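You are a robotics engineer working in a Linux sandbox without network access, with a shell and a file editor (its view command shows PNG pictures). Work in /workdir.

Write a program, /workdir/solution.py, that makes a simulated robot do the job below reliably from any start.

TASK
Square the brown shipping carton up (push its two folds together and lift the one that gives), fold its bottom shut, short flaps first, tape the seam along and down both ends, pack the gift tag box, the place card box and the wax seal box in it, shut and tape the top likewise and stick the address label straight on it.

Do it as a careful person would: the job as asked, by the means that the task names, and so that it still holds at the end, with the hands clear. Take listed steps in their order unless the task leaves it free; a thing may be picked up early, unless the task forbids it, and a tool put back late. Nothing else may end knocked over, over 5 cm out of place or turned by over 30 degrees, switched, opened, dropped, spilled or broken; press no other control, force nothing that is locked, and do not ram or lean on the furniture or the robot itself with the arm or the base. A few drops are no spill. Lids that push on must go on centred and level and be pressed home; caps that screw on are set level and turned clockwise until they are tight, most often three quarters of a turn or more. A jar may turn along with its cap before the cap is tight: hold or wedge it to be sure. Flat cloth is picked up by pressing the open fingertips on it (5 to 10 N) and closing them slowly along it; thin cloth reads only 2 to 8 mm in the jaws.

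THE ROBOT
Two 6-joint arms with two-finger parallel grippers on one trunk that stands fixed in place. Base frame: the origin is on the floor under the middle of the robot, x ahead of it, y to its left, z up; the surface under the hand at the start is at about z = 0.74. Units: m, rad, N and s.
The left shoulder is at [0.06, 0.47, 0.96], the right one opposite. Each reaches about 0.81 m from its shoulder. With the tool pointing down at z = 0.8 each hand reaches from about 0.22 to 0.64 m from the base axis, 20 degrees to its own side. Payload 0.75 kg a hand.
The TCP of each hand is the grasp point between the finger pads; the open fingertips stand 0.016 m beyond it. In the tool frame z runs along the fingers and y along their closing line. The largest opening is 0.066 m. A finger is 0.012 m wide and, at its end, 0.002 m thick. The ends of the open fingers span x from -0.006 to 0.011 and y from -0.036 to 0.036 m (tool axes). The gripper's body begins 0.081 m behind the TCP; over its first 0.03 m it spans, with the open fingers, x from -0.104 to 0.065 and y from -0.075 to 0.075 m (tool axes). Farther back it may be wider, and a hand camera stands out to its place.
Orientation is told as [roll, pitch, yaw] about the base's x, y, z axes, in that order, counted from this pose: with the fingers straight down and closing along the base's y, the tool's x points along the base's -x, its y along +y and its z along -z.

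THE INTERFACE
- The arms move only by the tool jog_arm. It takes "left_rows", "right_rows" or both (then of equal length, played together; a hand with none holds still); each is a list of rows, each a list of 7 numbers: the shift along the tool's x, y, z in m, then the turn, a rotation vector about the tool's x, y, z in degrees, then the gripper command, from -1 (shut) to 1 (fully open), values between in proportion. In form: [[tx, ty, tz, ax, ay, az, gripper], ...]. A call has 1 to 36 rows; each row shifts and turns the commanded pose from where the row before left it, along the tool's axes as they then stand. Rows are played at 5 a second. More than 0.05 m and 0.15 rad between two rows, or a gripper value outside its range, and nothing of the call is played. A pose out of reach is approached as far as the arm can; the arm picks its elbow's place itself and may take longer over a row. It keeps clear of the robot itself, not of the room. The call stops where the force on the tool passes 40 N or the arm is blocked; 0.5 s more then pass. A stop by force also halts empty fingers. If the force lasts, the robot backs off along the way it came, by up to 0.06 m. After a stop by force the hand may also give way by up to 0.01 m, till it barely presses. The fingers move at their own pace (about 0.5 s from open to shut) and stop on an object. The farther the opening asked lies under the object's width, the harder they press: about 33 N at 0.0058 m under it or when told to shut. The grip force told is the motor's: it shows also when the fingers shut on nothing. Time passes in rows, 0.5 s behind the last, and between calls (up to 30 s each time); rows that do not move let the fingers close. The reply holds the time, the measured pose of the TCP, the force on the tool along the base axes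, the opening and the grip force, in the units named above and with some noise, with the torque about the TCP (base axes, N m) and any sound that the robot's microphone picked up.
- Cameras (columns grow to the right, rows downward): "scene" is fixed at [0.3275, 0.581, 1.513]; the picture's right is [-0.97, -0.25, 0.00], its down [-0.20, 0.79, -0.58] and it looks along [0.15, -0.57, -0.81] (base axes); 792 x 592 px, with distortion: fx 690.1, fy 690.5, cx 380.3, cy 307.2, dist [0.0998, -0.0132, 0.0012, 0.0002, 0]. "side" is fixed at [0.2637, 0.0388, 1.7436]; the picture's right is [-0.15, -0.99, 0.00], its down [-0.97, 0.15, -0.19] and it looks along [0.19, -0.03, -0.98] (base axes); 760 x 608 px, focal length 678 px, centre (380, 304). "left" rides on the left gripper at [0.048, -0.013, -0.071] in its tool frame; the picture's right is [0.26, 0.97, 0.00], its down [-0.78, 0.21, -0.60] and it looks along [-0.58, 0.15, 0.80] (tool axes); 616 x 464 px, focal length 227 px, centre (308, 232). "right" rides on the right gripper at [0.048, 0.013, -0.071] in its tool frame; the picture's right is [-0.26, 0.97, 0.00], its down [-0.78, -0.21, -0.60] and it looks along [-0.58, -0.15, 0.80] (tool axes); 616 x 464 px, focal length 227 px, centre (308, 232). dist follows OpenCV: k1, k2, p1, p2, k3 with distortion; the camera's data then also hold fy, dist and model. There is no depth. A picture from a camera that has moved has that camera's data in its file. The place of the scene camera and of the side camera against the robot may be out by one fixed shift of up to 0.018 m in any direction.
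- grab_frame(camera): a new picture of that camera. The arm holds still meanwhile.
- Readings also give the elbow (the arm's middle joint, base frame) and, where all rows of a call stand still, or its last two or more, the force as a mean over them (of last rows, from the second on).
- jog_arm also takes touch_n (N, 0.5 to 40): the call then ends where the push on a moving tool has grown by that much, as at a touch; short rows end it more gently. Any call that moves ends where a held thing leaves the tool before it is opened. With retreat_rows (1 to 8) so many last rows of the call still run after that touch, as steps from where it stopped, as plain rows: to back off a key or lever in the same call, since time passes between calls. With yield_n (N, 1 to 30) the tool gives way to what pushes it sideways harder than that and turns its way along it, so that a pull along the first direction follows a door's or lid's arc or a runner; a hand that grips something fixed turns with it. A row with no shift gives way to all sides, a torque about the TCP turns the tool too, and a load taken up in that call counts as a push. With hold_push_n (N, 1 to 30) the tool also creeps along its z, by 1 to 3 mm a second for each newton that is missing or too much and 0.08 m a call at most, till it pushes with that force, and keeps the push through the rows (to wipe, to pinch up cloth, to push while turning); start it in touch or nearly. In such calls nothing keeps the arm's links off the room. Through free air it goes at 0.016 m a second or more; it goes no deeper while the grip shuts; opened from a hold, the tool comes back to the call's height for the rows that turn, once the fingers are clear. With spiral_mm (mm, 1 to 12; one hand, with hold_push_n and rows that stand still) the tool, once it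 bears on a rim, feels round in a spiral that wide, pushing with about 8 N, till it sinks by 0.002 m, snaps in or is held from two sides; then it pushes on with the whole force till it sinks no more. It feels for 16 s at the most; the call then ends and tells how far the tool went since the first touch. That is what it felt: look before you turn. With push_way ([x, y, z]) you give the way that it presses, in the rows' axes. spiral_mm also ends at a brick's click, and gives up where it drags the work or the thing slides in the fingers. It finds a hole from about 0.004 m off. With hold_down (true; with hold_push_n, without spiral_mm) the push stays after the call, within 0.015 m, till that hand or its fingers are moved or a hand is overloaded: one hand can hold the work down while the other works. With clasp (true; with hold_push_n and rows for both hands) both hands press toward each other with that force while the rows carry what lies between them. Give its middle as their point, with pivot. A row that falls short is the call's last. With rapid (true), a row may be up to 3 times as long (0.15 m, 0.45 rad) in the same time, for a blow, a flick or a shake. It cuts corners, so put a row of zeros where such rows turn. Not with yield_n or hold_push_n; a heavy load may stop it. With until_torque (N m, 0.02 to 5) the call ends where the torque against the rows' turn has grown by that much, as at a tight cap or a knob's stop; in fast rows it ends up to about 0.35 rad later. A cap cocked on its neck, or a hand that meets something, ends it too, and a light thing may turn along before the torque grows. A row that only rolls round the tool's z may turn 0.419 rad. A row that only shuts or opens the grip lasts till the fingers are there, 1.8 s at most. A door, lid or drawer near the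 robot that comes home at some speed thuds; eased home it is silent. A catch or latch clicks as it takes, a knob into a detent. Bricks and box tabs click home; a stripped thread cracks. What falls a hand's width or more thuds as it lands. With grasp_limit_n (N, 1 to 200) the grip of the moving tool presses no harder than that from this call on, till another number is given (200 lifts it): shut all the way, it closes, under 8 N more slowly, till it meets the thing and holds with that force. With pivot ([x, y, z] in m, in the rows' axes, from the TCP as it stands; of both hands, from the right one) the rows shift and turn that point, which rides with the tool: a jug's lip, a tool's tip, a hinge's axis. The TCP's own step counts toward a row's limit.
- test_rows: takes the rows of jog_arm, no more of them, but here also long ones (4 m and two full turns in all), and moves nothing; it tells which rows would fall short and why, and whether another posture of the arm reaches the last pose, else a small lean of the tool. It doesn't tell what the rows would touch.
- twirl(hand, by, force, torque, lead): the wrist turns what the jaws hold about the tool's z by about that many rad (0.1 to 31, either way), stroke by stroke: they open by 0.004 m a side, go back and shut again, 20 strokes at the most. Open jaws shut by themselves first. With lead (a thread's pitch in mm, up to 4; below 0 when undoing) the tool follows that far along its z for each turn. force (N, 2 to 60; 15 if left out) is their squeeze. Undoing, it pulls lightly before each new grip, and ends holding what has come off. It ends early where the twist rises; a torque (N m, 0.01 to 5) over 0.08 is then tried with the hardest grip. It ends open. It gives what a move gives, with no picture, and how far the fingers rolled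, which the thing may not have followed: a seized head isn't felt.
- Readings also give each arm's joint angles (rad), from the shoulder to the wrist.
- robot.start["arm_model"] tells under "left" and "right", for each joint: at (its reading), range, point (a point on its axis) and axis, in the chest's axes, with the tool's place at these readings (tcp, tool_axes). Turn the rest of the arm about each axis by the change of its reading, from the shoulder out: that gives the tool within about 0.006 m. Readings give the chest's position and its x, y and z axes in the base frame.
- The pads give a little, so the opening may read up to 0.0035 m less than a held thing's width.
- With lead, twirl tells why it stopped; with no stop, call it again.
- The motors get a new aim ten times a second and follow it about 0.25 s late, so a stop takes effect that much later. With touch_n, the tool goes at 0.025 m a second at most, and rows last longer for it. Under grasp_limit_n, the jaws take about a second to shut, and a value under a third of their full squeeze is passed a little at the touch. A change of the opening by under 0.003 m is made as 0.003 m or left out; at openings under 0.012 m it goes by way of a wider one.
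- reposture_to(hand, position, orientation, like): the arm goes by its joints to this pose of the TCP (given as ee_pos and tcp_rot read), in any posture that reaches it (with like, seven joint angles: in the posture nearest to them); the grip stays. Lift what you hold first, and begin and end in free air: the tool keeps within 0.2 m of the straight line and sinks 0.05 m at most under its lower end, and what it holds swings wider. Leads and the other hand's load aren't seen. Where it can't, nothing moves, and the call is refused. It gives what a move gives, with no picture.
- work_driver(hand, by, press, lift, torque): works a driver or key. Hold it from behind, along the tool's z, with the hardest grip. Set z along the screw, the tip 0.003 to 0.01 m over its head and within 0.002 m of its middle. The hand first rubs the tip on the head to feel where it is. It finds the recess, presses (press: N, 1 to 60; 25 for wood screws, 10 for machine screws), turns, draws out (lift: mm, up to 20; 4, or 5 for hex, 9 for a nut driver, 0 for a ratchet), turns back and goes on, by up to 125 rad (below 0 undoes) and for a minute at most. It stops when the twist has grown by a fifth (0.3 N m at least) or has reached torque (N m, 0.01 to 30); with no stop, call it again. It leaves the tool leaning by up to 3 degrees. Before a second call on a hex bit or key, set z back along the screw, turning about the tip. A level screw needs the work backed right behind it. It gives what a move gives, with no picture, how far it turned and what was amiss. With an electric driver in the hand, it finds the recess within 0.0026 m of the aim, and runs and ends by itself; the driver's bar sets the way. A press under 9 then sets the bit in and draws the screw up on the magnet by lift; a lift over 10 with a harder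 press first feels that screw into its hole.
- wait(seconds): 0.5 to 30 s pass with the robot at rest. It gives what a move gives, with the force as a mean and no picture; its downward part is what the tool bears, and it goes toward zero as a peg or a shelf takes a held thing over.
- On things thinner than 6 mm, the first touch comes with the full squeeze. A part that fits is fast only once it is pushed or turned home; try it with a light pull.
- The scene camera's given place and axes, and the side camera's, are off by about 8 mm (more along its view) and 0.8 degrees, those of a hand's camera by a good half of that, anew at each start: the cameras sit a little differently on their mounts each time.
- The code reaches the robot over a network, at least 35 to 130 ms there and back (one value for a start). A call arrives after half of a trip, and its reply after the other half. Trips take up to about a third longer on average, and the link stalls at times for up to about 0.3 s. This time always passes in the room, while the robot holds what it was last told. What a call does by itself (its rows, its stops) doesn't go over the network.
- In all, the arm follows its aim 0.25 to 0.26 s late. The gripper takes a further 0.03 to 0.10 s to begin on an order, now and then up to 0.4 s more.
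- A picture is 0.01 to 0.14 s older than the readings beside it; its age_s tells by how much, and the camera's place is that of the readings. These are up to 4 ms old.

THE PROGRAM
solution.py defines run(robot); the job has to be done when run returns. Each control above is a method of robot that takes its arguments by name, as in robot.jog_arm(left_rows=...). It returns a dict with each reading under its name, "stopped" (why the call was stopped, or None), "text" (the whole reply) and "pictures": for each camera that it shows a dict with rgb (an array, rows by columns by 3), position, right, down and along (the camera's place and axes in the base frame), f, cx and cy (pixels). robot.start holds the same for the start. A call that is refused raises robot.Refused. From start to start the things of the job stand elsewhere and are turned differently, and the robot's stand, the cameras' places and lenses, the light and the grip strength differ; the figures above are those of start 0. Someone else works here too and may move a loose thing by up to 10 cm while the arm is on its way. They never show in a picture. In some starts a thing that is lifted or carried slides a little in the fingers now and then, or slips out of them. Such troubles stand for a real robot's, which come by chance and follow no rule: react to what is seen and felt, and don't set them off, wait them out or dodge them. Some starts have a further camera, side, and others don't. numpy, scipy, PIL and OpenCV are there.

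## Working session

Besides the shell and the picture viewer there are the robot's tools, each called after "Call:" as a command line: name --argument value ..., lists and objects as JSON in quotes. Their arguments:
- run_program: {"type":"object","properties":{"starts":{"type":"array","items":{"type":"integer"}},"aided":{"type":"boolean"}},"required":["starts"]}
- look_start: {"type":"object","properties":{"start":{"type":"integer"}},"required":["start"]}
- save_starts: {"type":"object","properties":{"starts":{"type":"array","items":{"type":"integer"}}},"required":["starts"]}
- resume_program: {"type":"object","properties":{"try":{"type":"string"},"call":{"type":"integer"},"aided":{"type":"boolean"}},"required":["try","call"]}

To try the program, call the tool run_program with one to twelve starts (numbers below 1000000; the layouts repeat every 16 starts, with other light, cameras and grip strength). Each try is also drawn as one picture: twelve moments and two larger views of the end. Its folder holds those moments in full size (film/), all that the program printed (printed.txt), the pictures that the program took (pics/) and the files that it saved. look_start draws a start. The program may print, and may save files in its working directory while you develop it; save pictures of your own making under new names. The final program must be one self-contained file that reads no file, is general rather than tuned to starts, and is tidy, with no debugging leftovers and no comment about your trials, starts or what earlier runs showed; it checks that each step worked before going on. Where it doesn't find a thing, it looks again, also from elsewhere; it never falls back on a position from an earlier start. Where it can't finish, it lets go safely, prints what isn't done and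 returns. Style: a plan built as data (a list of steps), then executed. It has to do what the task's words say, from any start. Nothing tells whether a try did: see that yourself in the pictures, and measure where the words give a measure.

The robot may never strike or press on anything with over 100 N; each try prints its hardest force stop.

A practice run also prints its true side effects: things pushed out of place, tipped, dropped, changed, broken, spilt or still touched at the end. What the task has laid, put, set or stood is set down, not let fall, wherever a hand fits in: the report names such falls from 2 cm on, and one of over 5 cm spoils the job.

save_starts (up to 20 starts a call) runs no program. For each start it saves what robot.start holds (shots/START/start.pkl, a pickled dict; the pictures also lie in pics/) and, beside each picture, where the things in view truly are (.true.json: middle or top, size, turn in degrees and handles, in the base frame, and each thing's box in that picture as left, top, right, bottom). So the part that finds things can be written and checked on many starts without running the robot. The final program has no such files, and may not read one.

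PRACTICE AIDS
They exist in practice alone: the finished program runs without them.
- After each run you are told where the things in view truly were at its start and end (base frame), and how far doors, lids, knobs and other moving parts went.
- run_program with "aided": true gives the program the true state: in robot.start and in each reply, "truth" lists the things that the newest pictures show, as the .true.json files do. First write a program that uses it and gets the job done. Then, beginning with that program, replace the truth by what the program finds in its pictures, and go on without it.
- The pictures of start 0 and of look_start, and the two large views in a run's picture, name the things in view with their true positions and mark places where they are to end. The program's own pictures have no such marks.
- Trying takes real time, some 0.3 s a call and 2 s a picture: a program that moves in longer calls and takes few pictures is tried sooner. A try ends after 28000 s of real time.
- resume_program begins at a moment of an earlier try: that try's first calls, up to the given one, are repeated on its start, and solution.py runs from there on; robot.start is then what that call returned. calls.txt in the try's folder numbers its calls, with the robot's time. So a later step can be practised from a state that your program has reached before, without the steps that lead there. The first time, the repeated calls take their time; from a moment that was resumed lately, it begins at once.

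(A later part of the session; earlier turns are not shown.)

```bash
cd /workdir; cat src/l_tape.py src/m_label.py
```

```text
# ---------------------------------------------------------------- taping a seam

TAIL = 0.044
ACROSS, ASIDE = 0.014, -0.042                           # where the holding fingers end: across the seam, and beside the gun


def skew(lean):
    """How fully the gun is skewed. Only at a low slope do the jaws bear its weight and its push on the left end together,
    and there it is rolled a little, to keep the hand up."""
    return np.clip((30 - lean) / 18, 0, 1)


def gun_on(carton, hold, along, depth, face, lean, force=0.0, off=0.0):
    """The hand's pose with the gun's roller on the seam's line, so far along it to the left and so far below the top.
    face is -90 on the right end, 0 on the top and 90 on the left end; lean is the gun's slope."""
    ahead = -carton.u
    normal = ahead * np.sin(rad(face)) + EZ * np.cos(rad(face))
    nose, side = -(ahead * np.cos(rad(lean)) + EZ * np.sin(rad(lean))), np.cross(EZ, ahead)
    R = rot(rad(4) * skew(lean) * EZ) @ rot(rad(18) * skew(lean) * ahead) @ np.column_stack([nose, np.cross(side, nose), side])
    roller = carton.top + along * ahead - depth * EZ + (ROLLER_RADIUS + off) * normal
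    return (Pose(roller - R @ ROLLER, R) @ hold).pushing(-force * normal + 0.2 * force * np.cross(side, normal))


# The gun's way, leg by leg: along, depth, face, lean, force and how far off the carton.
GUN_LEGS = {
    "wait": [(0.16, 0, 0, 42, 0, 0.15)],
    "over": [(0.02, 0, 0, 44, 0, 0.12), (-0.07, 0, 0, 46, 0, 0.09), (-END, 0, -25, 51, 0, 0.05), (-END, 0, -90, 63, 0, 0.012),
             (-END, TAIL, -90, 72, 0, 0.007)],
    "start": [(-END, TAIL, -90, 73, 0), (-END, TAIL, -90, 75, 7, -0.016), (-END, 0.02, -90, 73, 7, -0.016), (-END, -0.004, -90, 69, 6, -0.013),
              (-END, -0.018, -90, 67, 3, -0.012), (-0.1, 0, 0, 66, 4), (-0.1, 0, 0, 67, 0, 0.008), (-0.085, 0, 0, 68, 0, 0.008),
              (-0.083, 0, 0, 69, 8, -0.002), (-0.05, 0, 0, 75, 8, -0.002)],
    "along": [(along, 0, 0, 79, 8, -0.002) for along in (-0.025, 0.02, 0.065, 0.105)] + [(0.103, 0, 0, lean, 5) for lean in (70, 60, 50)],
    "round": [(0.103, 0, 0, 42, 0, 0.012), (END + 0.008, 0, 0, 30, 0, 0.012), (END + 0.024, 0, 0, 20, 0, 0.004), (END, 0.009, 90, 12, 0, 0.01)],
    "press": [(END, 0.009, 90, 12, 4, off) for off in (-0.003, -0.008, -0.013, -0.018)],
    "tilt": [(END, 0.02, 90, 20, 4, -0.004), (END, 0.026, 90, 28, 4, -0.004)],
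    "cut": [(END, 0.028, 90, lean, 6, -0.005) for lean in (35, 41, 46, 51, 56)],
    "away": [(END, 0.036, 90, 48, 0, 0.02), (END, 0, 90, 45, 0, 0.025), (END, 0, 10, 42, 0, 0.1)]}


def gun_legs(carton, arm, hold):
    """The tracks of the gun's legs, and by how much of the allowed slack the gun has to be turned askew."""
    places = [where for leg in GUN_LEGS.values() for where in leg]
    path = [gun_on(carton, hold, *where) for where in places]
    slacks = [carton.level.R @ np.diag(rad(vec(4, 2, 8) + skew(where[3]) * vec(4, 0, -5))) for where in places]
    track, worst = arm.bend(path, hold.inv()(ROLLER), slacks)
    entries = iter(zip(track, (pose.push for pose in path)))
    return {name: [next(entries) for _ in leg] for name, leg in GUN_LEGS.items()}, worst


def flat_on(carton, along, turn, across, height, force=0.0, lean=70):
    """The pose in which the back of the shut fingers lies flat across the seam."""
    way = rot(rad(turn) * EZ) @ carton.w
    R = aim(slant(way, lean), EZ)
    return Pose(carton.top - along * carton.u + across * carton.w + height * EZ - R @ vec(-0.001, 0, 0.016), R).pushing(-force * EZ)


def shutting_path(carton, along, turn):
    """The fingers come down flat on both long flaps, and go with the far one's edge till both are shut."""
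    first = min(carton.flaps[2], rad(45))
    path = [flat_on(carton, along, turn, ACROSS + FLAP * (1 - np.sin(a)), FLAP * np.cos(a), 14 * (a - first) / (np.pi / 2 - first))
            for a in np.linspace(first, np.pi / 2, 5)]
    return [path[0] + (0.04 * EZ - 0.06 * carton.w), path[0] + 0.018 * EZ] + path


def taping_costs(cell, carton, sites):
    """The gun has to be turned askew where the seam runs too straight away from the left shoulder or begins too far from
    it, and where it runs so far across, or ends so near, that the wrist comes to its end."""
    x, y = (sites[:, :2] - shoulder("left")[:2]).T
    distance, across, height = np.hypot(x, y), deg(np.arctan2(y, x) - sites[:, 2]), carton.top[2] - TABLE
    askew = np.max([30 * distance + 8.7 * height - 0.09 * across - 14.8, 0.24 * (across - 19), 19.5 - 30 * distance - 18 * height], 0)
    gun = [gun_on(carton, GUN_HOLD, *GUN_LEGS[leg][k]) @ GUN_HOLD.inv() for leg, k in (("over", -1), ("cut", 0), ("away", 0))]
    hands = [(cell.right, flat_on(carton, 0.035, 0, across, 0)) for across in (ACROSS, ASIDE)]
    cost = site_costs(cell, carton.folded(90, 90, 90, 90), sites, hands, [block for pose in gun for block in placed(pose, GUN.blocks)])
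    return cost + 0.4 * askew ** 3 + lack(sites[:, 0] - 0.35, 0.05)


def holder_way(cell, legs):
    """The way for the hand that holds the flaps shut, out of the way of the gun's arm; its along and turn; and how it
    leans when it has stepped aside, where the robot's body is near."""
    arm, carton, leans, found = cell.right, cell.carton, (70, 59), []
    passing = [block for q, _ in legs["over"][-3:] + legs["start"][::2] for block in arm_blocks(cell.left, q)]
    for place in product((0.035, 0.015, 0.055), (0, -10, 10, 20, -20)):
        paths = [shutting_path(carton, *place) + [flat_on(carton, *place, ASIDE, -0.03, 0, lean)] for lean in leans]
        way = Way(arm, paths, cell.obstacles("carton"), 0.45)
        if way.path:
            room = clearance(passing, arm_blocks(arm, arm.trace(way.path, way.q)[-2]))
            found.append((min(0.012, room) + 0.05 * way.ease - 0.0001 * len(found), way, place, leans[way.choice]))
    if not found:
        raise Trouble("the flaps are out of reach")
    return max(found, key=lambda f: f[0])[1:]


def peering_way(cell, arm):
    """To where an open hand's camera sees the end of the carton on its side, and the top."""
    inward, arm.grip = arm.side * cell.carton.u, 1.0
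    end = cell.carton.top - END * inward
    axes = [aim(slant(rot(rad(turn) * EZ) @ inward, lean), EZ) for lean in (50, 38) for turn in (0, 25, -25)]
    return Way(arm, [[backed(tips_at(end, R), 0.14)] * 2 for R in axes], cell.obstacles())


def tape_shares(carton, views):
    """How much tape shows along the seam and down the right and the left end. Gloss and shade change the tape's colour,
    so it is told by how it differs from the card to both sides."""
    def share(places, normal):
        points = carton.top + np.array(places)[:, None] @ carton.level.R.T + np.outer((0, -0.042, 0.042), carton.w)
        seen, taped = np.zeros((2, len(places)), bool)
        for view in views:
            uv = view.project(points)
            shown = (view.inside(uv) & (view.sample(uv, view.hidden) == 0)).all(1) & (unit(view.pose.p - points[0, 0]) @ normal > 0.25)
            f = view.sample(uv) * (0.4, 1, 1)
            seen |= shown
            taped |= shown & (norm(f[:, :1] - f[:, 1:], axis=-1).min(1) > 0.08)
        return taped.sum() / max(seen.sum(), len(places) / 2)

    seam = [(along, across, 0) for along in np.arange(-0.1, 0.101, 0.01) for across in (-0.009, 0.009)]
    ends = [[(k * END, across, -depth) for depth in (0.011, 0.028) for across in (-0.008, 0, 0.008)] for k in (1, -1)]
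    return share(seam, EZ), share(ends[0], carton.u), share(ends[1], -carton.u)


def glide_until(cell, arm, track, speed, sound):
    """Goes along a track entry by entry, till that sound is heard."""
    for entry in track:
        cell.glide({arm: [entry]}, speed)
        if sound in cell.reply.get("heard", ""):
            break


def lay_left_tail(cell, legs, opening):
    """Presses the roller on the left end till the tape takes, runs it up to the edge and down, and tilts the gun till the
    blade cuts. As the push pries the jaws wider than that opening, the roller sinks nine times as far."""
    left, carton = cell.left, cell.carton
    cell.glide({left: legs["round"]}, 0.06)
    glide_until(cell, left, legs["press"], 0.04, "rip")
    rise = np.clip(carton.top[2] - left.pose(left.point)[2] + 9 * (left.opening - opening) - 0.007, 0, 0.025)
    cell.move({left: [(left.goal + (0.002 * carton.u + height * EZ)).pushing(left.push) for height in (rise, rise, rise - 0.023)]}, 0.03)
    cell.glide({left: legs["tilt"]}, 0.06)
    glide_until(cell, left, legs["cut"], 0.06, "snap")
    cell.glide({left: legs["away"]}, 0.1)


def run_tape(cell):
    """The right hand holds the flaps shut and the carton down, while the left one runs the gun up the right end, along
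    the seam and down the left end."""
    left, right = cell.left, cell.right
    cell.check_hold(left)
    legs, right.grip = gun_legs(cell.carton, left, left.hold)[0], -1.0
    cell.travel({left: legs["wait"][0][0]})
    holder, place, lean = holder_way(cell, legs)
    cell.approach("carton", holder)
    right.point = vec(-0.008, 0, -0.002)
    cell.move({right: holder.path[2:-1]}, 0.05)
    carton, support = cell.carton.folded(90, 90, 90, 90).fitted(cell.views(), WIDE)
    legs, askew = gun_legs(carton, left, left.hold)
    if support < SEEN or askew > 3:
        raise Trouble("the carton is not shut, or not where the gun can be run over it")
    cell.things["carton"] = carton
    cell.glide({left: legs["over"][:-2]}, 0.15)
    cell.settle(left)
    cell.glide({left: legs["over"][-2:]}, 0.08)
    cell.taped.append(carton.stance)
    opening = left.opening
    cell.glide({left: legs["start"]}, 0.033)
    aside = [(ACROSS, 0), (ACROSS, 0.014), (ASIDE, 0.014, 0, lean), (ASIDE, 0, 0, lean), (ASIDE, 0, 13, lean)]
    cell.move({right: [flat_on(carton, *place, *where) for where in aside]}, 0.08)
    cell.glide({left: legs["along"]}, 0.05)
    lay_left_tail(cell, legs, opening)
    cell.move({right: [right.goal + 0.04 * EZ, holder.path[0]]}, 0.12)
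    right.point = TIP


def tape_seam(cell):
    """Takes the gun, tapes the seam, puts the gun back and looks at the tape."""
    left = cell.left
    shut = [cell.carton.folded(90, 90, 90, 90)] * (cell.carton.stance in cell.taped)
    carton = cell.known("carton", cell.carton.folded(42, 88, 42, 88), *shut)
    if carton.stance not in cell.taped and best_site(cell, carton, [taping_costs])[1] > 2 * DETOUR:
        if left.carried:
            put_back(cell, left)
        fold_long_flaps(cell)
    if not left.carried:
        leans = (0, 0), (6, 0), (-6, 0), (6, 6), (-12, 0), (12, 8), (18, 10)
        take(cell, left, "tape gun", [(GUN_HOLD, rad(vec(*lean, 0))) for lean in leans], 0.047, 200)
    run_tape(cell)
    put_back(cell, left)
    cell.begin(*(peering_way(cell, arm) for arm in cell.arms.values()))
    views = cell.views()
    seam, *ends = tape_shares(cell.locate(cell.carton, views=views), views)
    if seam < 0.85 or min(ends) < (0.8 if cell.taped.count(carton.stance) < 3 else 0.4):
        raise Trouble("the tape does not run along the seam and down both ends")


# ---------------------------------------------------------------- the address label

SLOPES = (55, 45, 35, 27)
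JAWS = (0.058, 0.046, 0.034, 0.022)


def label_axes(ahead, slope, swing, roll):
    """The hand's axes with the label's end between the pads: it runs ahead and down, and the hand is swung in its plane."""
    R = aim(slant(ahead, slope), roll * np.cross(ahead, EZ))
    return rot(roll * rad(swing) * R[:, 1]) @ R


def label_place(carton):
    """The label's frame on the near top flap, along the seam."""
    return Pose(carton.top - 0.04 * carton.w, carton.level.R @ rot(-SQUARE * EZ))


def laying_path(carton, slope, swing, roll):
    """The label's far end comes down first and the rest follows it; then the fingers draw back."""
    first, touch = 0.04 - 0.065 * np.sin(rad(slope)), 0.065 * np.cos(rad(slope))
    steps = [(first, touch + over) for over in (0.053, 0.018, 0.003)] + [(-0.0244, 0.009), (-0.045, 0.009), (-0.06, 0.012), (-0.08, 0.04)]
    return [tips_at(label_place(carton)((0, along, height)), label_axes(carton.u, slope, swing, roll)) for along, height in steps]


def laying_way(cell, swing, roll):
    """The hand lies as flat as the carton's top lets it."""
    paths = [laying_path(cell.carton, slope, swing, roll) for slope in SLOPES]
    return Way(cell.left, paths, cell.obstacles("carton") + placed(Pose(-0.008 * EZ), cell.carton.blocks()), 0.2)


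def smoothing_path(carton, lean):
    """The fingertips press the label's far end, its middle and its near end."""
    def press(along, force, height):
        touch = pressing(label_place(carton)(along * EY), EZ, aim(slant(-carton.u, lean), -carton.u))
        return [touch + height * EZ, touch, touch.pushing(-force * EZ), touch, touch + height * EZ]

    far, middle, near = press(0.028, 6, 0.012), press(0.003, 9, 0.008), press(-0.026, 6, 0.025)
    return [far[0] + (0.05 * EZ + 0.01 * carton.u)] + far + middle + [middle[1] + 0.025 * EZ] + near + [near[-1] + 0.04 * EZ]


def peeling_path(feeder, slope, swing, roll):
    """The lower finger comes under the label's free end and bends it up. It stays there while the jaws close by steps;
    then the hand peels the label off."""
    ahead = feeder.pose.R[:, 1]
    R, along, across = label_axes(ahead, slope, swing, roll), slant(ahead, slope), slant(ahead, slope + 90)
    under = tips_at(feeder.pose((0, -0.083, 0.0755)) + 0.012 * along + (JAWS[0] / 2 - 0.01) * across, R)
    bent = tips_at(feeder.pose((0, -0.058, 0.0755)) - 0.014 * along, R)
    return ([backed(under, 0.025) + 0.05 * EZ, backed(under, 0.025), under, under + 0.008 * across]
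            + [bent + (opening - JAWS[-1]) / 2 * across for opening in JAWS] + [bent + (0.022 * EZ - 0.008 * ahead), bent + 0.08 * EZ])


def take_label(cell):
    """The left hand pinches the label's free end and peels it off the feeder."""
    arm, feeder, _ = cell.left, cell.known("label feeder"), cell.known("carton")
    arm.grip = -1.0
    holds = [hold for hold in product((0, 25, -25, 45, -45), (1, -1)) if laying_way(cell, *hold).ease > 0.05]
    arm.grip, options = grip_for(JAWS[0]), [(slope, *hold) for slope in (*SLOPES, 22) for hold in holds]
    way = Way(arm, [peeling_path(feeder, *option) for option in options], cell.obstacles("label feeder"), 0.15)
    cell.approach("label feeder", way)
    cell.move({arm: way.path[2:4]}, 0.04)
    for pose, opening in zip(way.path[4:], JAWS):
        arm.grip = grip_for(opening)
        cell.move({arm: pose}, 0.04)
    cell.grip(arm, 0)
    cell.move({arm: way.path[-2:]}, 0.04)
    cell.label_hold = options[way.choice][1:]
    if agreement(cell.views(*cell.fixed, "left"), is_dark, cell.things["label feeder"].pose(FEEDER.patches[1][1])).mean() < 0.05:
        cell.release([arm], 0.03)
        raise Trouble("the label has not come off the feeder")
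    cell.carry(arm, "label")


def stick_label(cell):
    """The left hand lays the label on the top; the right one presses it on, and holds it while the left one lets go."""
    left, right = cell.left, cell.right
    if not left.carried:
        return
    cell.known("carton")
    lay = laying_way(cell, *cell.label_hold)
    cell.approach("carton", lay)
    cell.move({left: lay.path[2:4]}, 0.03)
    right.grip = grip_for(0.02)
    press = Way(right, [smoothing_path(cell.carton, lean) for lean in (12, 22, 32, 42)])
    cell.begin(press)
    cell.move({right: press.path[2:9]}, 0.035)
    cell.release([left], 0.012)
    cell.move({left: lay.path[4:]}, 0.03)
    cell.move({right: press.path[9:]}, 0.04)


def check_label(cell):
    """Looks at the label from up to three places."""
    cell.left.grip = cell.right.grip = 1.0
    for back in (0.25, 0.15, 0.35):
        cell.watch(cell.carton.top, 0.0, back)
        views = cell.views()
        place = label_place(cell.locate(cell.carton, views=views))
        label, support = Thing("label", place).fitted(views, WIDE)
        if support >= SEEN and label.pose.gap(place)[1] < rad(10):
            return
    raise Trouble("the label is not seen to lie straight on the top")
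```

```bash
cd /workdir; cat src/z_dev.py; cat lg.py ct.py sh.py; cat dr.sh; ls runs | tail -20
```

```text
# ---- dev harness
import os, sys, pickle, time
np.set_printoptions(precision=4, suppress=True, linewidth=200)
LOG=[]; TRUTH={}; NCALL=[0]
def short(n): return n.replace('brown shipping carton','C').replace(' ','_')
class Spy:
    def __init__(s,robot): s._r=robot; s.start=robot.start; s.Refused=robot.Refused; s.rig=None; s.note(robot.start)
    def note(s,rep):
        for t in rep.get('truth',[]): TRUTH[short(t['name'])]=dict(t,call=NCALL[0])
    def __getattr__(s,name):
        def f(**kw):
            rep=getattr(s._r,name)(**kw); NCALL[0]+=1; s.note(rep)
            if rep['stopped']: print(f'[{NCALL[0]}] STOP',rep['stopped'][:110])
            extra=[l for l in rep['text'].split('\n') if not l.startswith(('stops so far','t:','left_','right_','chest','left joints','right joints','stopped','taken'))]
            if extra: print(f'[{NCALL[0]}]   >>',extra)
            LOG.append(dict(n=NCALL[0],name=name,state=state(s.rig) if s.rig else None,kw={k:v for k,v in kw.items() if not k.endswith('_rows')},hands=[k[:-5] for k in kw if k.endswith('_rows')],
                rep={k:v for k,v in rep.items() if k!='pictures'},
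                cams={k:{a:b for a,b in c.items() if a!='rgb'} for k,c in rep.get('pictures',{}).items()},
                arms={h:dict(aim=a.aim.copy(),trend=a.trend.copy(),bias=a.bias.copy(),cmd=(a.command.p,a.command.R),err=a.error.copy(),load=a.load,push=a.push.copy()) for h,a in s.rig.arms.items()} if s.rig else None))
            for k,c in rep.get('pictures',{}).items():
                os.makedirs('im',exist_ok=True); cv2.imwrite(f'im/{NCALL[0]:03d}_{k}.png',np.asarray(c['rgb'])[...,::-1])
            return rep
        return f
def plain(o):
    if isinstance(o,Arm): return {'@':'ArmRef','hand':o.hand}
    if type(o).__name__ in globals() and hasattr(o,'__dict__'): return {'@':type(o).__name__,**{k:plain(v) for k,v in o.__dict__.items()}}
    if isinstance(o,dict): return {k:plain(v) for k,v in o.items()}
    if isinstance(o,(list,tuple)): return type(o)(plain(v) for v in o)
    return o
def unplain(o,rig=None):
    if isinstance(o,dict):
        if o.get('@')=='ArmRef': return rig.arms[o['hand']]
        if '@' in o:
            x=object.__new__(globals()[o['@']]); x.__dict__.update({k:unplain(v,rig) for k,v in o.items() if k!='@'}); return x
        return {k:unplain(v,rig) for k,v in o.items()}
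    if isinstance(o,(list,tuple)): return type(o)(unplain(v,rig) for v in o)
    return o
def state(rig):
    return pickle.loads(pickle.dumps(dict(n=NCALL[0],truth=TRUTH,arms={h:plain(a.__dict__) for h,a in rig.arms.items()},rig=plain({k:v for k,v in rig.__dict__.items() if k not in('robot','reply','arms','left','right')}))))
def checkpoint(rig,name):
    pickle.dump(state(rig),open(f'ck_{name}.pkl','wb')); print(f'== checkpoint {name} call {NCALL[0]} t={rig.reply.get("t")}')
def restore(robot,path):
    if isinstance(path,tuple):
        import glob
        d=glob.glob(f'/workdir/runs/{path[0]:03d}_'+(f'start{path[2]}' if len(path)>2 else '*'))[0]; e=[e for e in pickle.load(open(d+'/log.pkl','rb')) if e['n']==path[1]][0]
        st=e.get('state')
        if st is None:
            st=pickle.load(open(sorted(glob.glob(d+'/ck_*.pkl'))[0],'rb')); st['n']=e['n']
            for h,a in e['arms'].items(): st['arms'][h].update(aim=a['aim'],trend=a['trend'],bias=a['bias'],command=plain(Pose(*a['cmd'])),push=a['push'],load=a['load'])
    else: st=pickle.load(open(path,'rb'))
    rig=object.__new__(Cell); rig.things={}; rig.homes={}; rig.doubted=set(); rig.taped=set(); rig.robot=robot; rig.arms={}; rig.reply=robot.start if robot else {}
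    for h,d in st['arms'].items():
        a=object.__new__(Arm); a.point=TIP; a.held=[]; a.adrift=a.pinching=False; a.carried=a.grasp=a.lifted=None; a.hold=Pose(); a.__dict__.update(unplain(d)); rig.arms[h]=a
    rig.left,rig.right=rig.arms['left'],rig.arms['right']; rig.__dict__.update(unplain(st['rig'],rig)); rig.taped=list(rig.taped); NCALL[0]=st['n']; TRUTH.update(st['truth'])
    if robot and 'left_ee_pos' in robot.start and robot.start.get('t'):
        for a in rig.arms.values(): a.read(robot.start)
    return rig
def say(rig,tag,*arms):
    for a in arms or rig.arms.values():
        p,g=a.pose,a.goal
        print(f"[{NCALL[0]} t={rig.reply['t']}] {tag} {a.hand[0]} tip{np.round(p(TIP),3)} e{np.round((p(TIP)-g(TIP))*1e3,1)} r{np.round(deg(rotvec(p.R@g.R.T)),1)} F{a.force} gap{a.opening}")
def tcarton(tag=''):
    c=TRUTH.get('C_inside'); n=max(v['call'] for v in TRUTH.values())
    print('   ',tag,c['top'],c['yaw'],' '.join(f"{k[2:].replace('_flap','').replace('_bottom','B').replace('_top','T').replace('_wall','W')}={v['now']:.0f}" for k,v in sorted(TRUTH.items()) if 'now' in v and v['call']>=n-1))
def draw(view,blocks,col=(255,0,0),k=1,im=None):
    if im is None: im=cv2.resize(view.rgb[...,::-1],None,fx=k,fy=k,interpolation=cv2.INTER_CUBIC)
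    for pose,half in blocks:
        P=pose(CORNERS*half)
        if view.depth(P).min()<0.005: continue
        uv=np.int32(((view.project(P)+0.5)*k-0.5)*16)
        for i in range(8):
            for j in range(i):
                if np.sum(CORNERS[i]!=CORNERS[j])==1: cv2.line(im,tuple(uv[i]),tuple(uv[j]),col,1,cv2.LINE_AA,4)
    return im
def crop(view,im,centre,size,k=1,out=480):
    uv=(view.project(centre)+0.5)*k; r=size/2*view.f[0]/view.depth(centre)*k
    M=np.array([[out/2/r,0,out/2-uv[0]*out/2/r],[0,out/2/r,out/2-uv[1]*out/2/r]])
    return cv2.warpAffine(im,M,(out,out),flags=cv2.INTER_CUBIC)
def snap(rig,*names):
    return [rig.look(n) for n in names or rig.fixed]
def runplan(cell,first=0,last=99,tries=2):
    for k,(text,step,*args) in enumerate(PLAN):
        if not first<=k<=last: continue
        print(f'--- {k} {text} [call {NCALL[0]} t={cell.reply.get("t")}]'); pickle.dump(state(cell),open(f'ck_{k}.pkl','wb'))
        for n in range(tries):
            try: step(cell,*args); break
            except (Trouble,cell.robot.Refused) as e:
                import traceback; print(f'[{NCALL[0]}] TROUBLE {e} @'+'<'.join(f'{f.name}:{f.lineno}' for f in traceback.extract_tb(sys.exc_info()[2])[:0:-1][:4]))
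                if n==tries-1: return False
                with suppress(Trouble,cell.robot.Refused): cell.recover()
    print(f'--- end [call {NCALL[0]} t={cell.reply.get("t")}]'); pickle.dump(state(cell),open(f'ck_end.pkl','wb'))
    if last>=99: leave(cell)
    return True
def brief(t): return cs(t) if isinstance(t,Carton) else f'{t.name} {np.round(t.pose.p,4)} {deg(t.x[2]):.1f}'
def logged(owner,name,f):
    g=getattr(owner,name) if owner else globals()[name]
    def h(*a,**k):
        r=g(*a,**k); print(f'[{NCALL[0]}]   {name}',f(r,*a)); return r
    setattr(owner,name,h) if owner else globals().__setitem__(name,h)
def trace_on():
    g=Thing.fitted; last=[0]
    def fit(*a,**k): r=g(*a,**k); last[0]=r[1]; (a[0].name=='label') and print(f'[{NCALL[0]}]   label',np.round((a[0].pose.inv()@r[0].pose).p*1e3),round(deg(a[0].pose.gap(r[0].pose)[1]),1),round(r[1],2)); return r
    Thing.fitted=fit
    logged(Cell,'spot',lambda r,c,v,g,*a: f'{brief(r[0])} s={r[1]:.2f} d={np.round((r[0].x[:2]-g[0].x[:2])*1e3)}')
    logged(Cell,'check_hold',lambda r,c,a: f'{np.round(a.hold.p,4)} {np.round(deg(rotvec(a.hold.R@(GUN_HOLD if a.carried=="tape gun" else box_hold(a.carried)).R.T)),1)} gap {a.opening} s={last[0]:.2f}')
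    logged(None,'best_site',lambda r,*a: f'{np.round(r[0].x[:2],3)} {deg(r[0].x[2]):.0f} gain {r[1]:.1f}')
    logged(None,'tape_shares',lambda r,*a: f'{np.round(r,2)} tails {tails(*a)}'); logged(None,"seen_inside",lambda r,*a: r)
    logged(None,'gun_legs',lambda r,*a: f'askew {r[1]:.1f}')
def run(robot):
    sys.stdout=open('out.txt','w',buffering=1)
    spy=Spy(robot)
    rig=restore(spy,RESUME) if RESUME else Cell(spy)
    spy.rig=rig
    try: main(rig)
    except Exception as e:
        import traceback; traceback.print_exc(file=sys.stdout)
    finally: pickle.dump(LOG,open('log.pkl','wb'))
RESUME=None
def ortho(view,origin,a,b,ra,rb,k=3000,grid=0.01):
    A=np.arange(ra[0],ra[1],1/k); B=np.arange(rb[1],rb[0],-1/k)
    P=origin+A[None,:,None]*a+B[:,None,None]*b
    uv=view.project(P).astype(np.float32); im=cv2.remap(np.ascontiguousarray(view.rgb[...,::-1]),uv[...,0],uv[...,1],cv2.INTER_CUBIC)
    if grid:
        ov=im.copy()
        for t in np.arange(np.ceil(ra[0]/grid),ra[1]/grid):
            x=int((t*grid-ra[0])*k); cv2.line(ov,(x,0),(x,im.shape[0]),(255,0,0) if t%5 else (0,0,255),1)
            if t%2==0: cv2.putText(im,f'{t*grid*1000:.0f}',(x-12,12),0,0.4,(0,0,255)); cv2.putText(ov,f'{t*grid*1000:.0f}',(x-12,12),0,0.4,(0,0,255))
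        for t in np.arange(np.ceil(rb[0]/grid),rb[1]/grid):
            y=int((rb[1]-t*grid)*k); cv2.line(ov,(0,y),(im.shape[1],y),(255,0,0) if t%5 else (0,0,255),1)
            if t%2==0: cv2.putText(im,f'{t*grid*1000:.0f}',(0,y+4),0,0.4,(0,0,255)); cv2.putText(ov,f'{t*grid*1000:.0f}',(0,y+4),0,0.4,(0,0,255))
        im=cv2.addWeighted(im,0.7,ov,0.3,0)
    return im

SHOTS=[]
def shot(rig,name,centre,size=0.2,tag='',out=380,flip=False):
    v=rig.look(name); im=crop(v,np.ascontiguousarray(v.rgb[...,::-1]),np.asarray(centre,float),size,1,out)
    if flip: im=np.ascontiguousarray(im[::-1,::-1])
    cv2.putText(im,f'{NCALL[0]} {tag}',(4,16),0,0.5,(0,0,255),2); SHOTS.append(im)
    S=SHOTS+[np.zeros_like(im)]*(-len(SHOTS)%4); cv2.imwrite('shots.png',np.vstack([np.hstack(S[i:i+4]) for i in range(0,len(S),4)])); return v
def lying(x): return level(x)+CARD*EZ
def tilt(d,t): return d*np.sin(rad(t))-EZ*np.cos(rad(t))
def show(views,blocks,centre,size=0.45,tag='',out=380):
    for v in views:
        im=crop(v,draw(v,blocks,k=2),np.asarray(centre,float),size,2,out)
        cv2.putText(im,f'{NCALL[0]} {tag}',(4,16),0,0.5,(0,0,255),2); SHOTS.append(im)
    S=SHOTS+[np.zeros_like(im)]*(-len(SHOTS)%4); cv2.imwrite('shots.png',np.vstack([np.hstack(S[i:i+4]) for i in range(0,len(S),4)]))
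def cs(c): return f'{c.stance} {np.round(c.x[:2],4)} {np.round(deg(c.x[2:]),1)}'
def keep(views,name): pickle.dump([plain({k:v for k,v in dict(name=w.name,rgb=w.rgb,f=w.f,c=w.c,dist=w.dist,pose=w.pose,white=w.white).items()}) for w in views],open(f'views_{name}.pkl','wb'))
def kept(path):
    out=[]
    for d in unplain(pickle.load(open(path,'rb'))): out.append(View(d['name'],dict(rgb=d['rgb'],f=d['f'][0],fy=d['f'][1],cx=d['c'][0],cy=d['c'][1],dist=d['dist']),d['pose'],d['white']))
    return out

def gun_err(cell,tag,c=None,off=vec(0.0055,-0.003,0)):
    g=TRUTH['red_tape_gun']; L=cell.left; P=L.pose@GUN_HOLD.inv(); c=c or cell.carton
    h=vec(*g['handles'][0])-g['centre']; a=lambda v: deg(np.arctan2(v[2],-v@c.u)); d=a(h)-a(P.R@vec(-0.0934,-0.0173,0))
    roller=vec(*g['centre'])+off+P.R@rot(-rad(d)*EZ)@vec(0.1375,-0.0505,0); loc=lambda p: np.round(c.level.R.T@(p-c.top)*1e3).astype(int)
    print(f'[{NCALL[0]}] {tag} lean',round(a(-P.R[:,0])),'+',round(d,1),'roller',loc(P(ROLLER)),loc(roller),'skew',round(g['yaw']-deg(c.x[2])),'F',np.round(c.level.R.T@L.force),'gap',L.opening,'C',TRUTH['C']['centre'][:2],TRUTH['C']['yaw'])
def qs(q): return np.round(deg(q)).astype(int)
def tails(carton,views):
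    out=[]
    for k in (1,-1):
        F=[v for v in views if unit(v.pose.p-carton.top-k*END*carton.u)@(k*carton.u)>0.25]
        out.append(max([sum(agreement([v],is_tape,np.array([carton.top+k*END*carton.u-d*EZ for d in np.arange(0.005,0.08,0.01)]))>0.5)*10 for v in F],default=-1))
    return [int(x) for x in out]
def replay(run,start,last,count=4):
    """The cell and its views as they were at the picture calls that end with call `last`."""
    d=f'/workdir/runs/{run:03d}_start{start}'; L={e['n']:e for e in pickle.load(open(d+'/log.pkl','rb'))}; cell=restore(None,(run,last,start))
    class R:
        def grab_frame(s,camera):
            n=max(n for n in L if n<=last and L[n]['name']=='grab_frame' and camera in L[n]['cams'])
            return dict(pictures={camera:dict(L[n]['cams'][camera],rgb=cv2.imread(f'{d}/im/{n:03d}_{camera}.png')[...,::-1].copy())})
    cell.robot=R(); return cell
# lg.py run start first last: per-call state from the log
import sys,glob; from lib import *
d=glob.glob(f'/workdir/runs/{int(sys.argv[1]):03d}_start{sys.argv[2]}')[0]; L=pickle.load(open(d+'/log.pkl','rb'))
for e in L:
    if int(sys.argv[3])<=e['n']<=int(sys.argv[4]) and e['name']!='grab_frame':
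        r=e['rep']; out=[]
        for h in (sys.argv[5:] or e['hands'] or SIDE):
            a=e['arms'][h]; q=inverse(h,read_pose(r,h),np.delete(r[h+'_joint angles'],2))[0]; P=forward(h,q+a['err'][:6])+a['err'][6:9]; G=forward(h,a['aim']+a['err'][:6])+a['err'][6:9]
            out.append(f"{h[0]} {np.round(P(TIP),3)} e{np.round((P(TIP)-G(TIP))*1e3).astype(int)} r{np.round(deg(rotvec(P.R@G.R.T))).astype(int)} q{qs(q)} F{np.round(r[h+'_wrist_force']).astype(int)} g{r[h+'_finger_gap']*1e3:.1f}")
        print(e['n'],e['name'][:4],r['t'],' | '.join(out),r.get('heard',''))
# ct.py run start a b : calls at which the carton (or any thing) moved
import pickle,sys,numpy as np
r,s,a,b=map(int,sys.argv[1:5]); last={}
for e in pickle.load(open(f'runs/{r:03d}_start{s}/log.pkl','rb')):
    for t in e['rep'].get('truth',[]):
        n=t['name']
        if 'now' in t or n=='brown shipping carton' or n=='red tape gun': continue
        p=np.r_[t.get('top') or t['centre'],t['yaw']/400]
        if n in last and a<=e['n']<=b and np.abs(p-last[n][0]).max()>0.0035: print(f"[{last[n][1]}-{e['n']}] {e['name']} {e['hands']} t={e['rep'].get('t')} {n[-13:]} {last[n][0][:3]} {last[n][0][3]*400:.0f} -> {p[:3]} {t['yaw']}")
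        last[n]=(p,e['n'])
# sh.py run : true shear from the bend to the short flaps
import sys,glob,pickle,re
for run in sys.argv[1:]:
  for d in sorted(glob.glob(f'/workdir/runs/{int(run):03d}_start*')):
    L=pickle.load(open(d+'/log.pkl','rb')); txt=open(d+'/out.txt').read()
    m={int(a):int(b) for a,b in re.findall(r'--- (\d+) .*\[call (\d+)',txt)}
    out=[]; last=None
    for e in L:
        if e['n'] in (m.get(4),m.get(5),m.get(6)): out.append('|')
        if m.get(3,0)<=e['n']<=m.get(6,m.get(5,9999)+12):
            v=[t['now'] if 'back' not in t['name'] else 180-t['now'] for t in e['rep'].get('truth',[]) if t['name'].endswith('wall') and 'now' in t]
            if v and (last is None or abs(v[0]-last)>0.3): last=v[0]; out.append(f"{last:.1f}" if last>60 else '')
    print(d.split('/')[-1],' '.join(o for o in out if o))
(OMP_NUM_THREADS=1 python3 dry.py 0 1 2 3 4 5 6 7 > v/dry_a.txt 2>&1 &  OMP_NUM_THREADS=1 python3 dry.py 8 9 10 11 12 13 14 15 > v/dry_b.txt 2>&1; wait)
cat v/dry_a.txt v/dry_b.txt | python3 -c "
import sys,re
for l in sys.stdin:
    l=re.sub(r'\+P0:[.\d]+| -askew=\S+ \S+|H\(.*?\)q3=\d+','',l)
    print(l.split()[0],' | '.join(p.strip()[:130] for p in l.split('|') if 'tape_seam' in p or 'FAIL' in p or 'Error' in p or '=' in p and 'cpu' not in p))
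" | cut -c1-330
086_start98
086_start99
087_start103
088_start103
089_start103
090_start103
091_start103
092_start103
093_start100
093_start101
093_start103
093_start104
093_start106
093_start107
093_start109
093_start110
093_start38
093_start96
093_start97
093_start99
```

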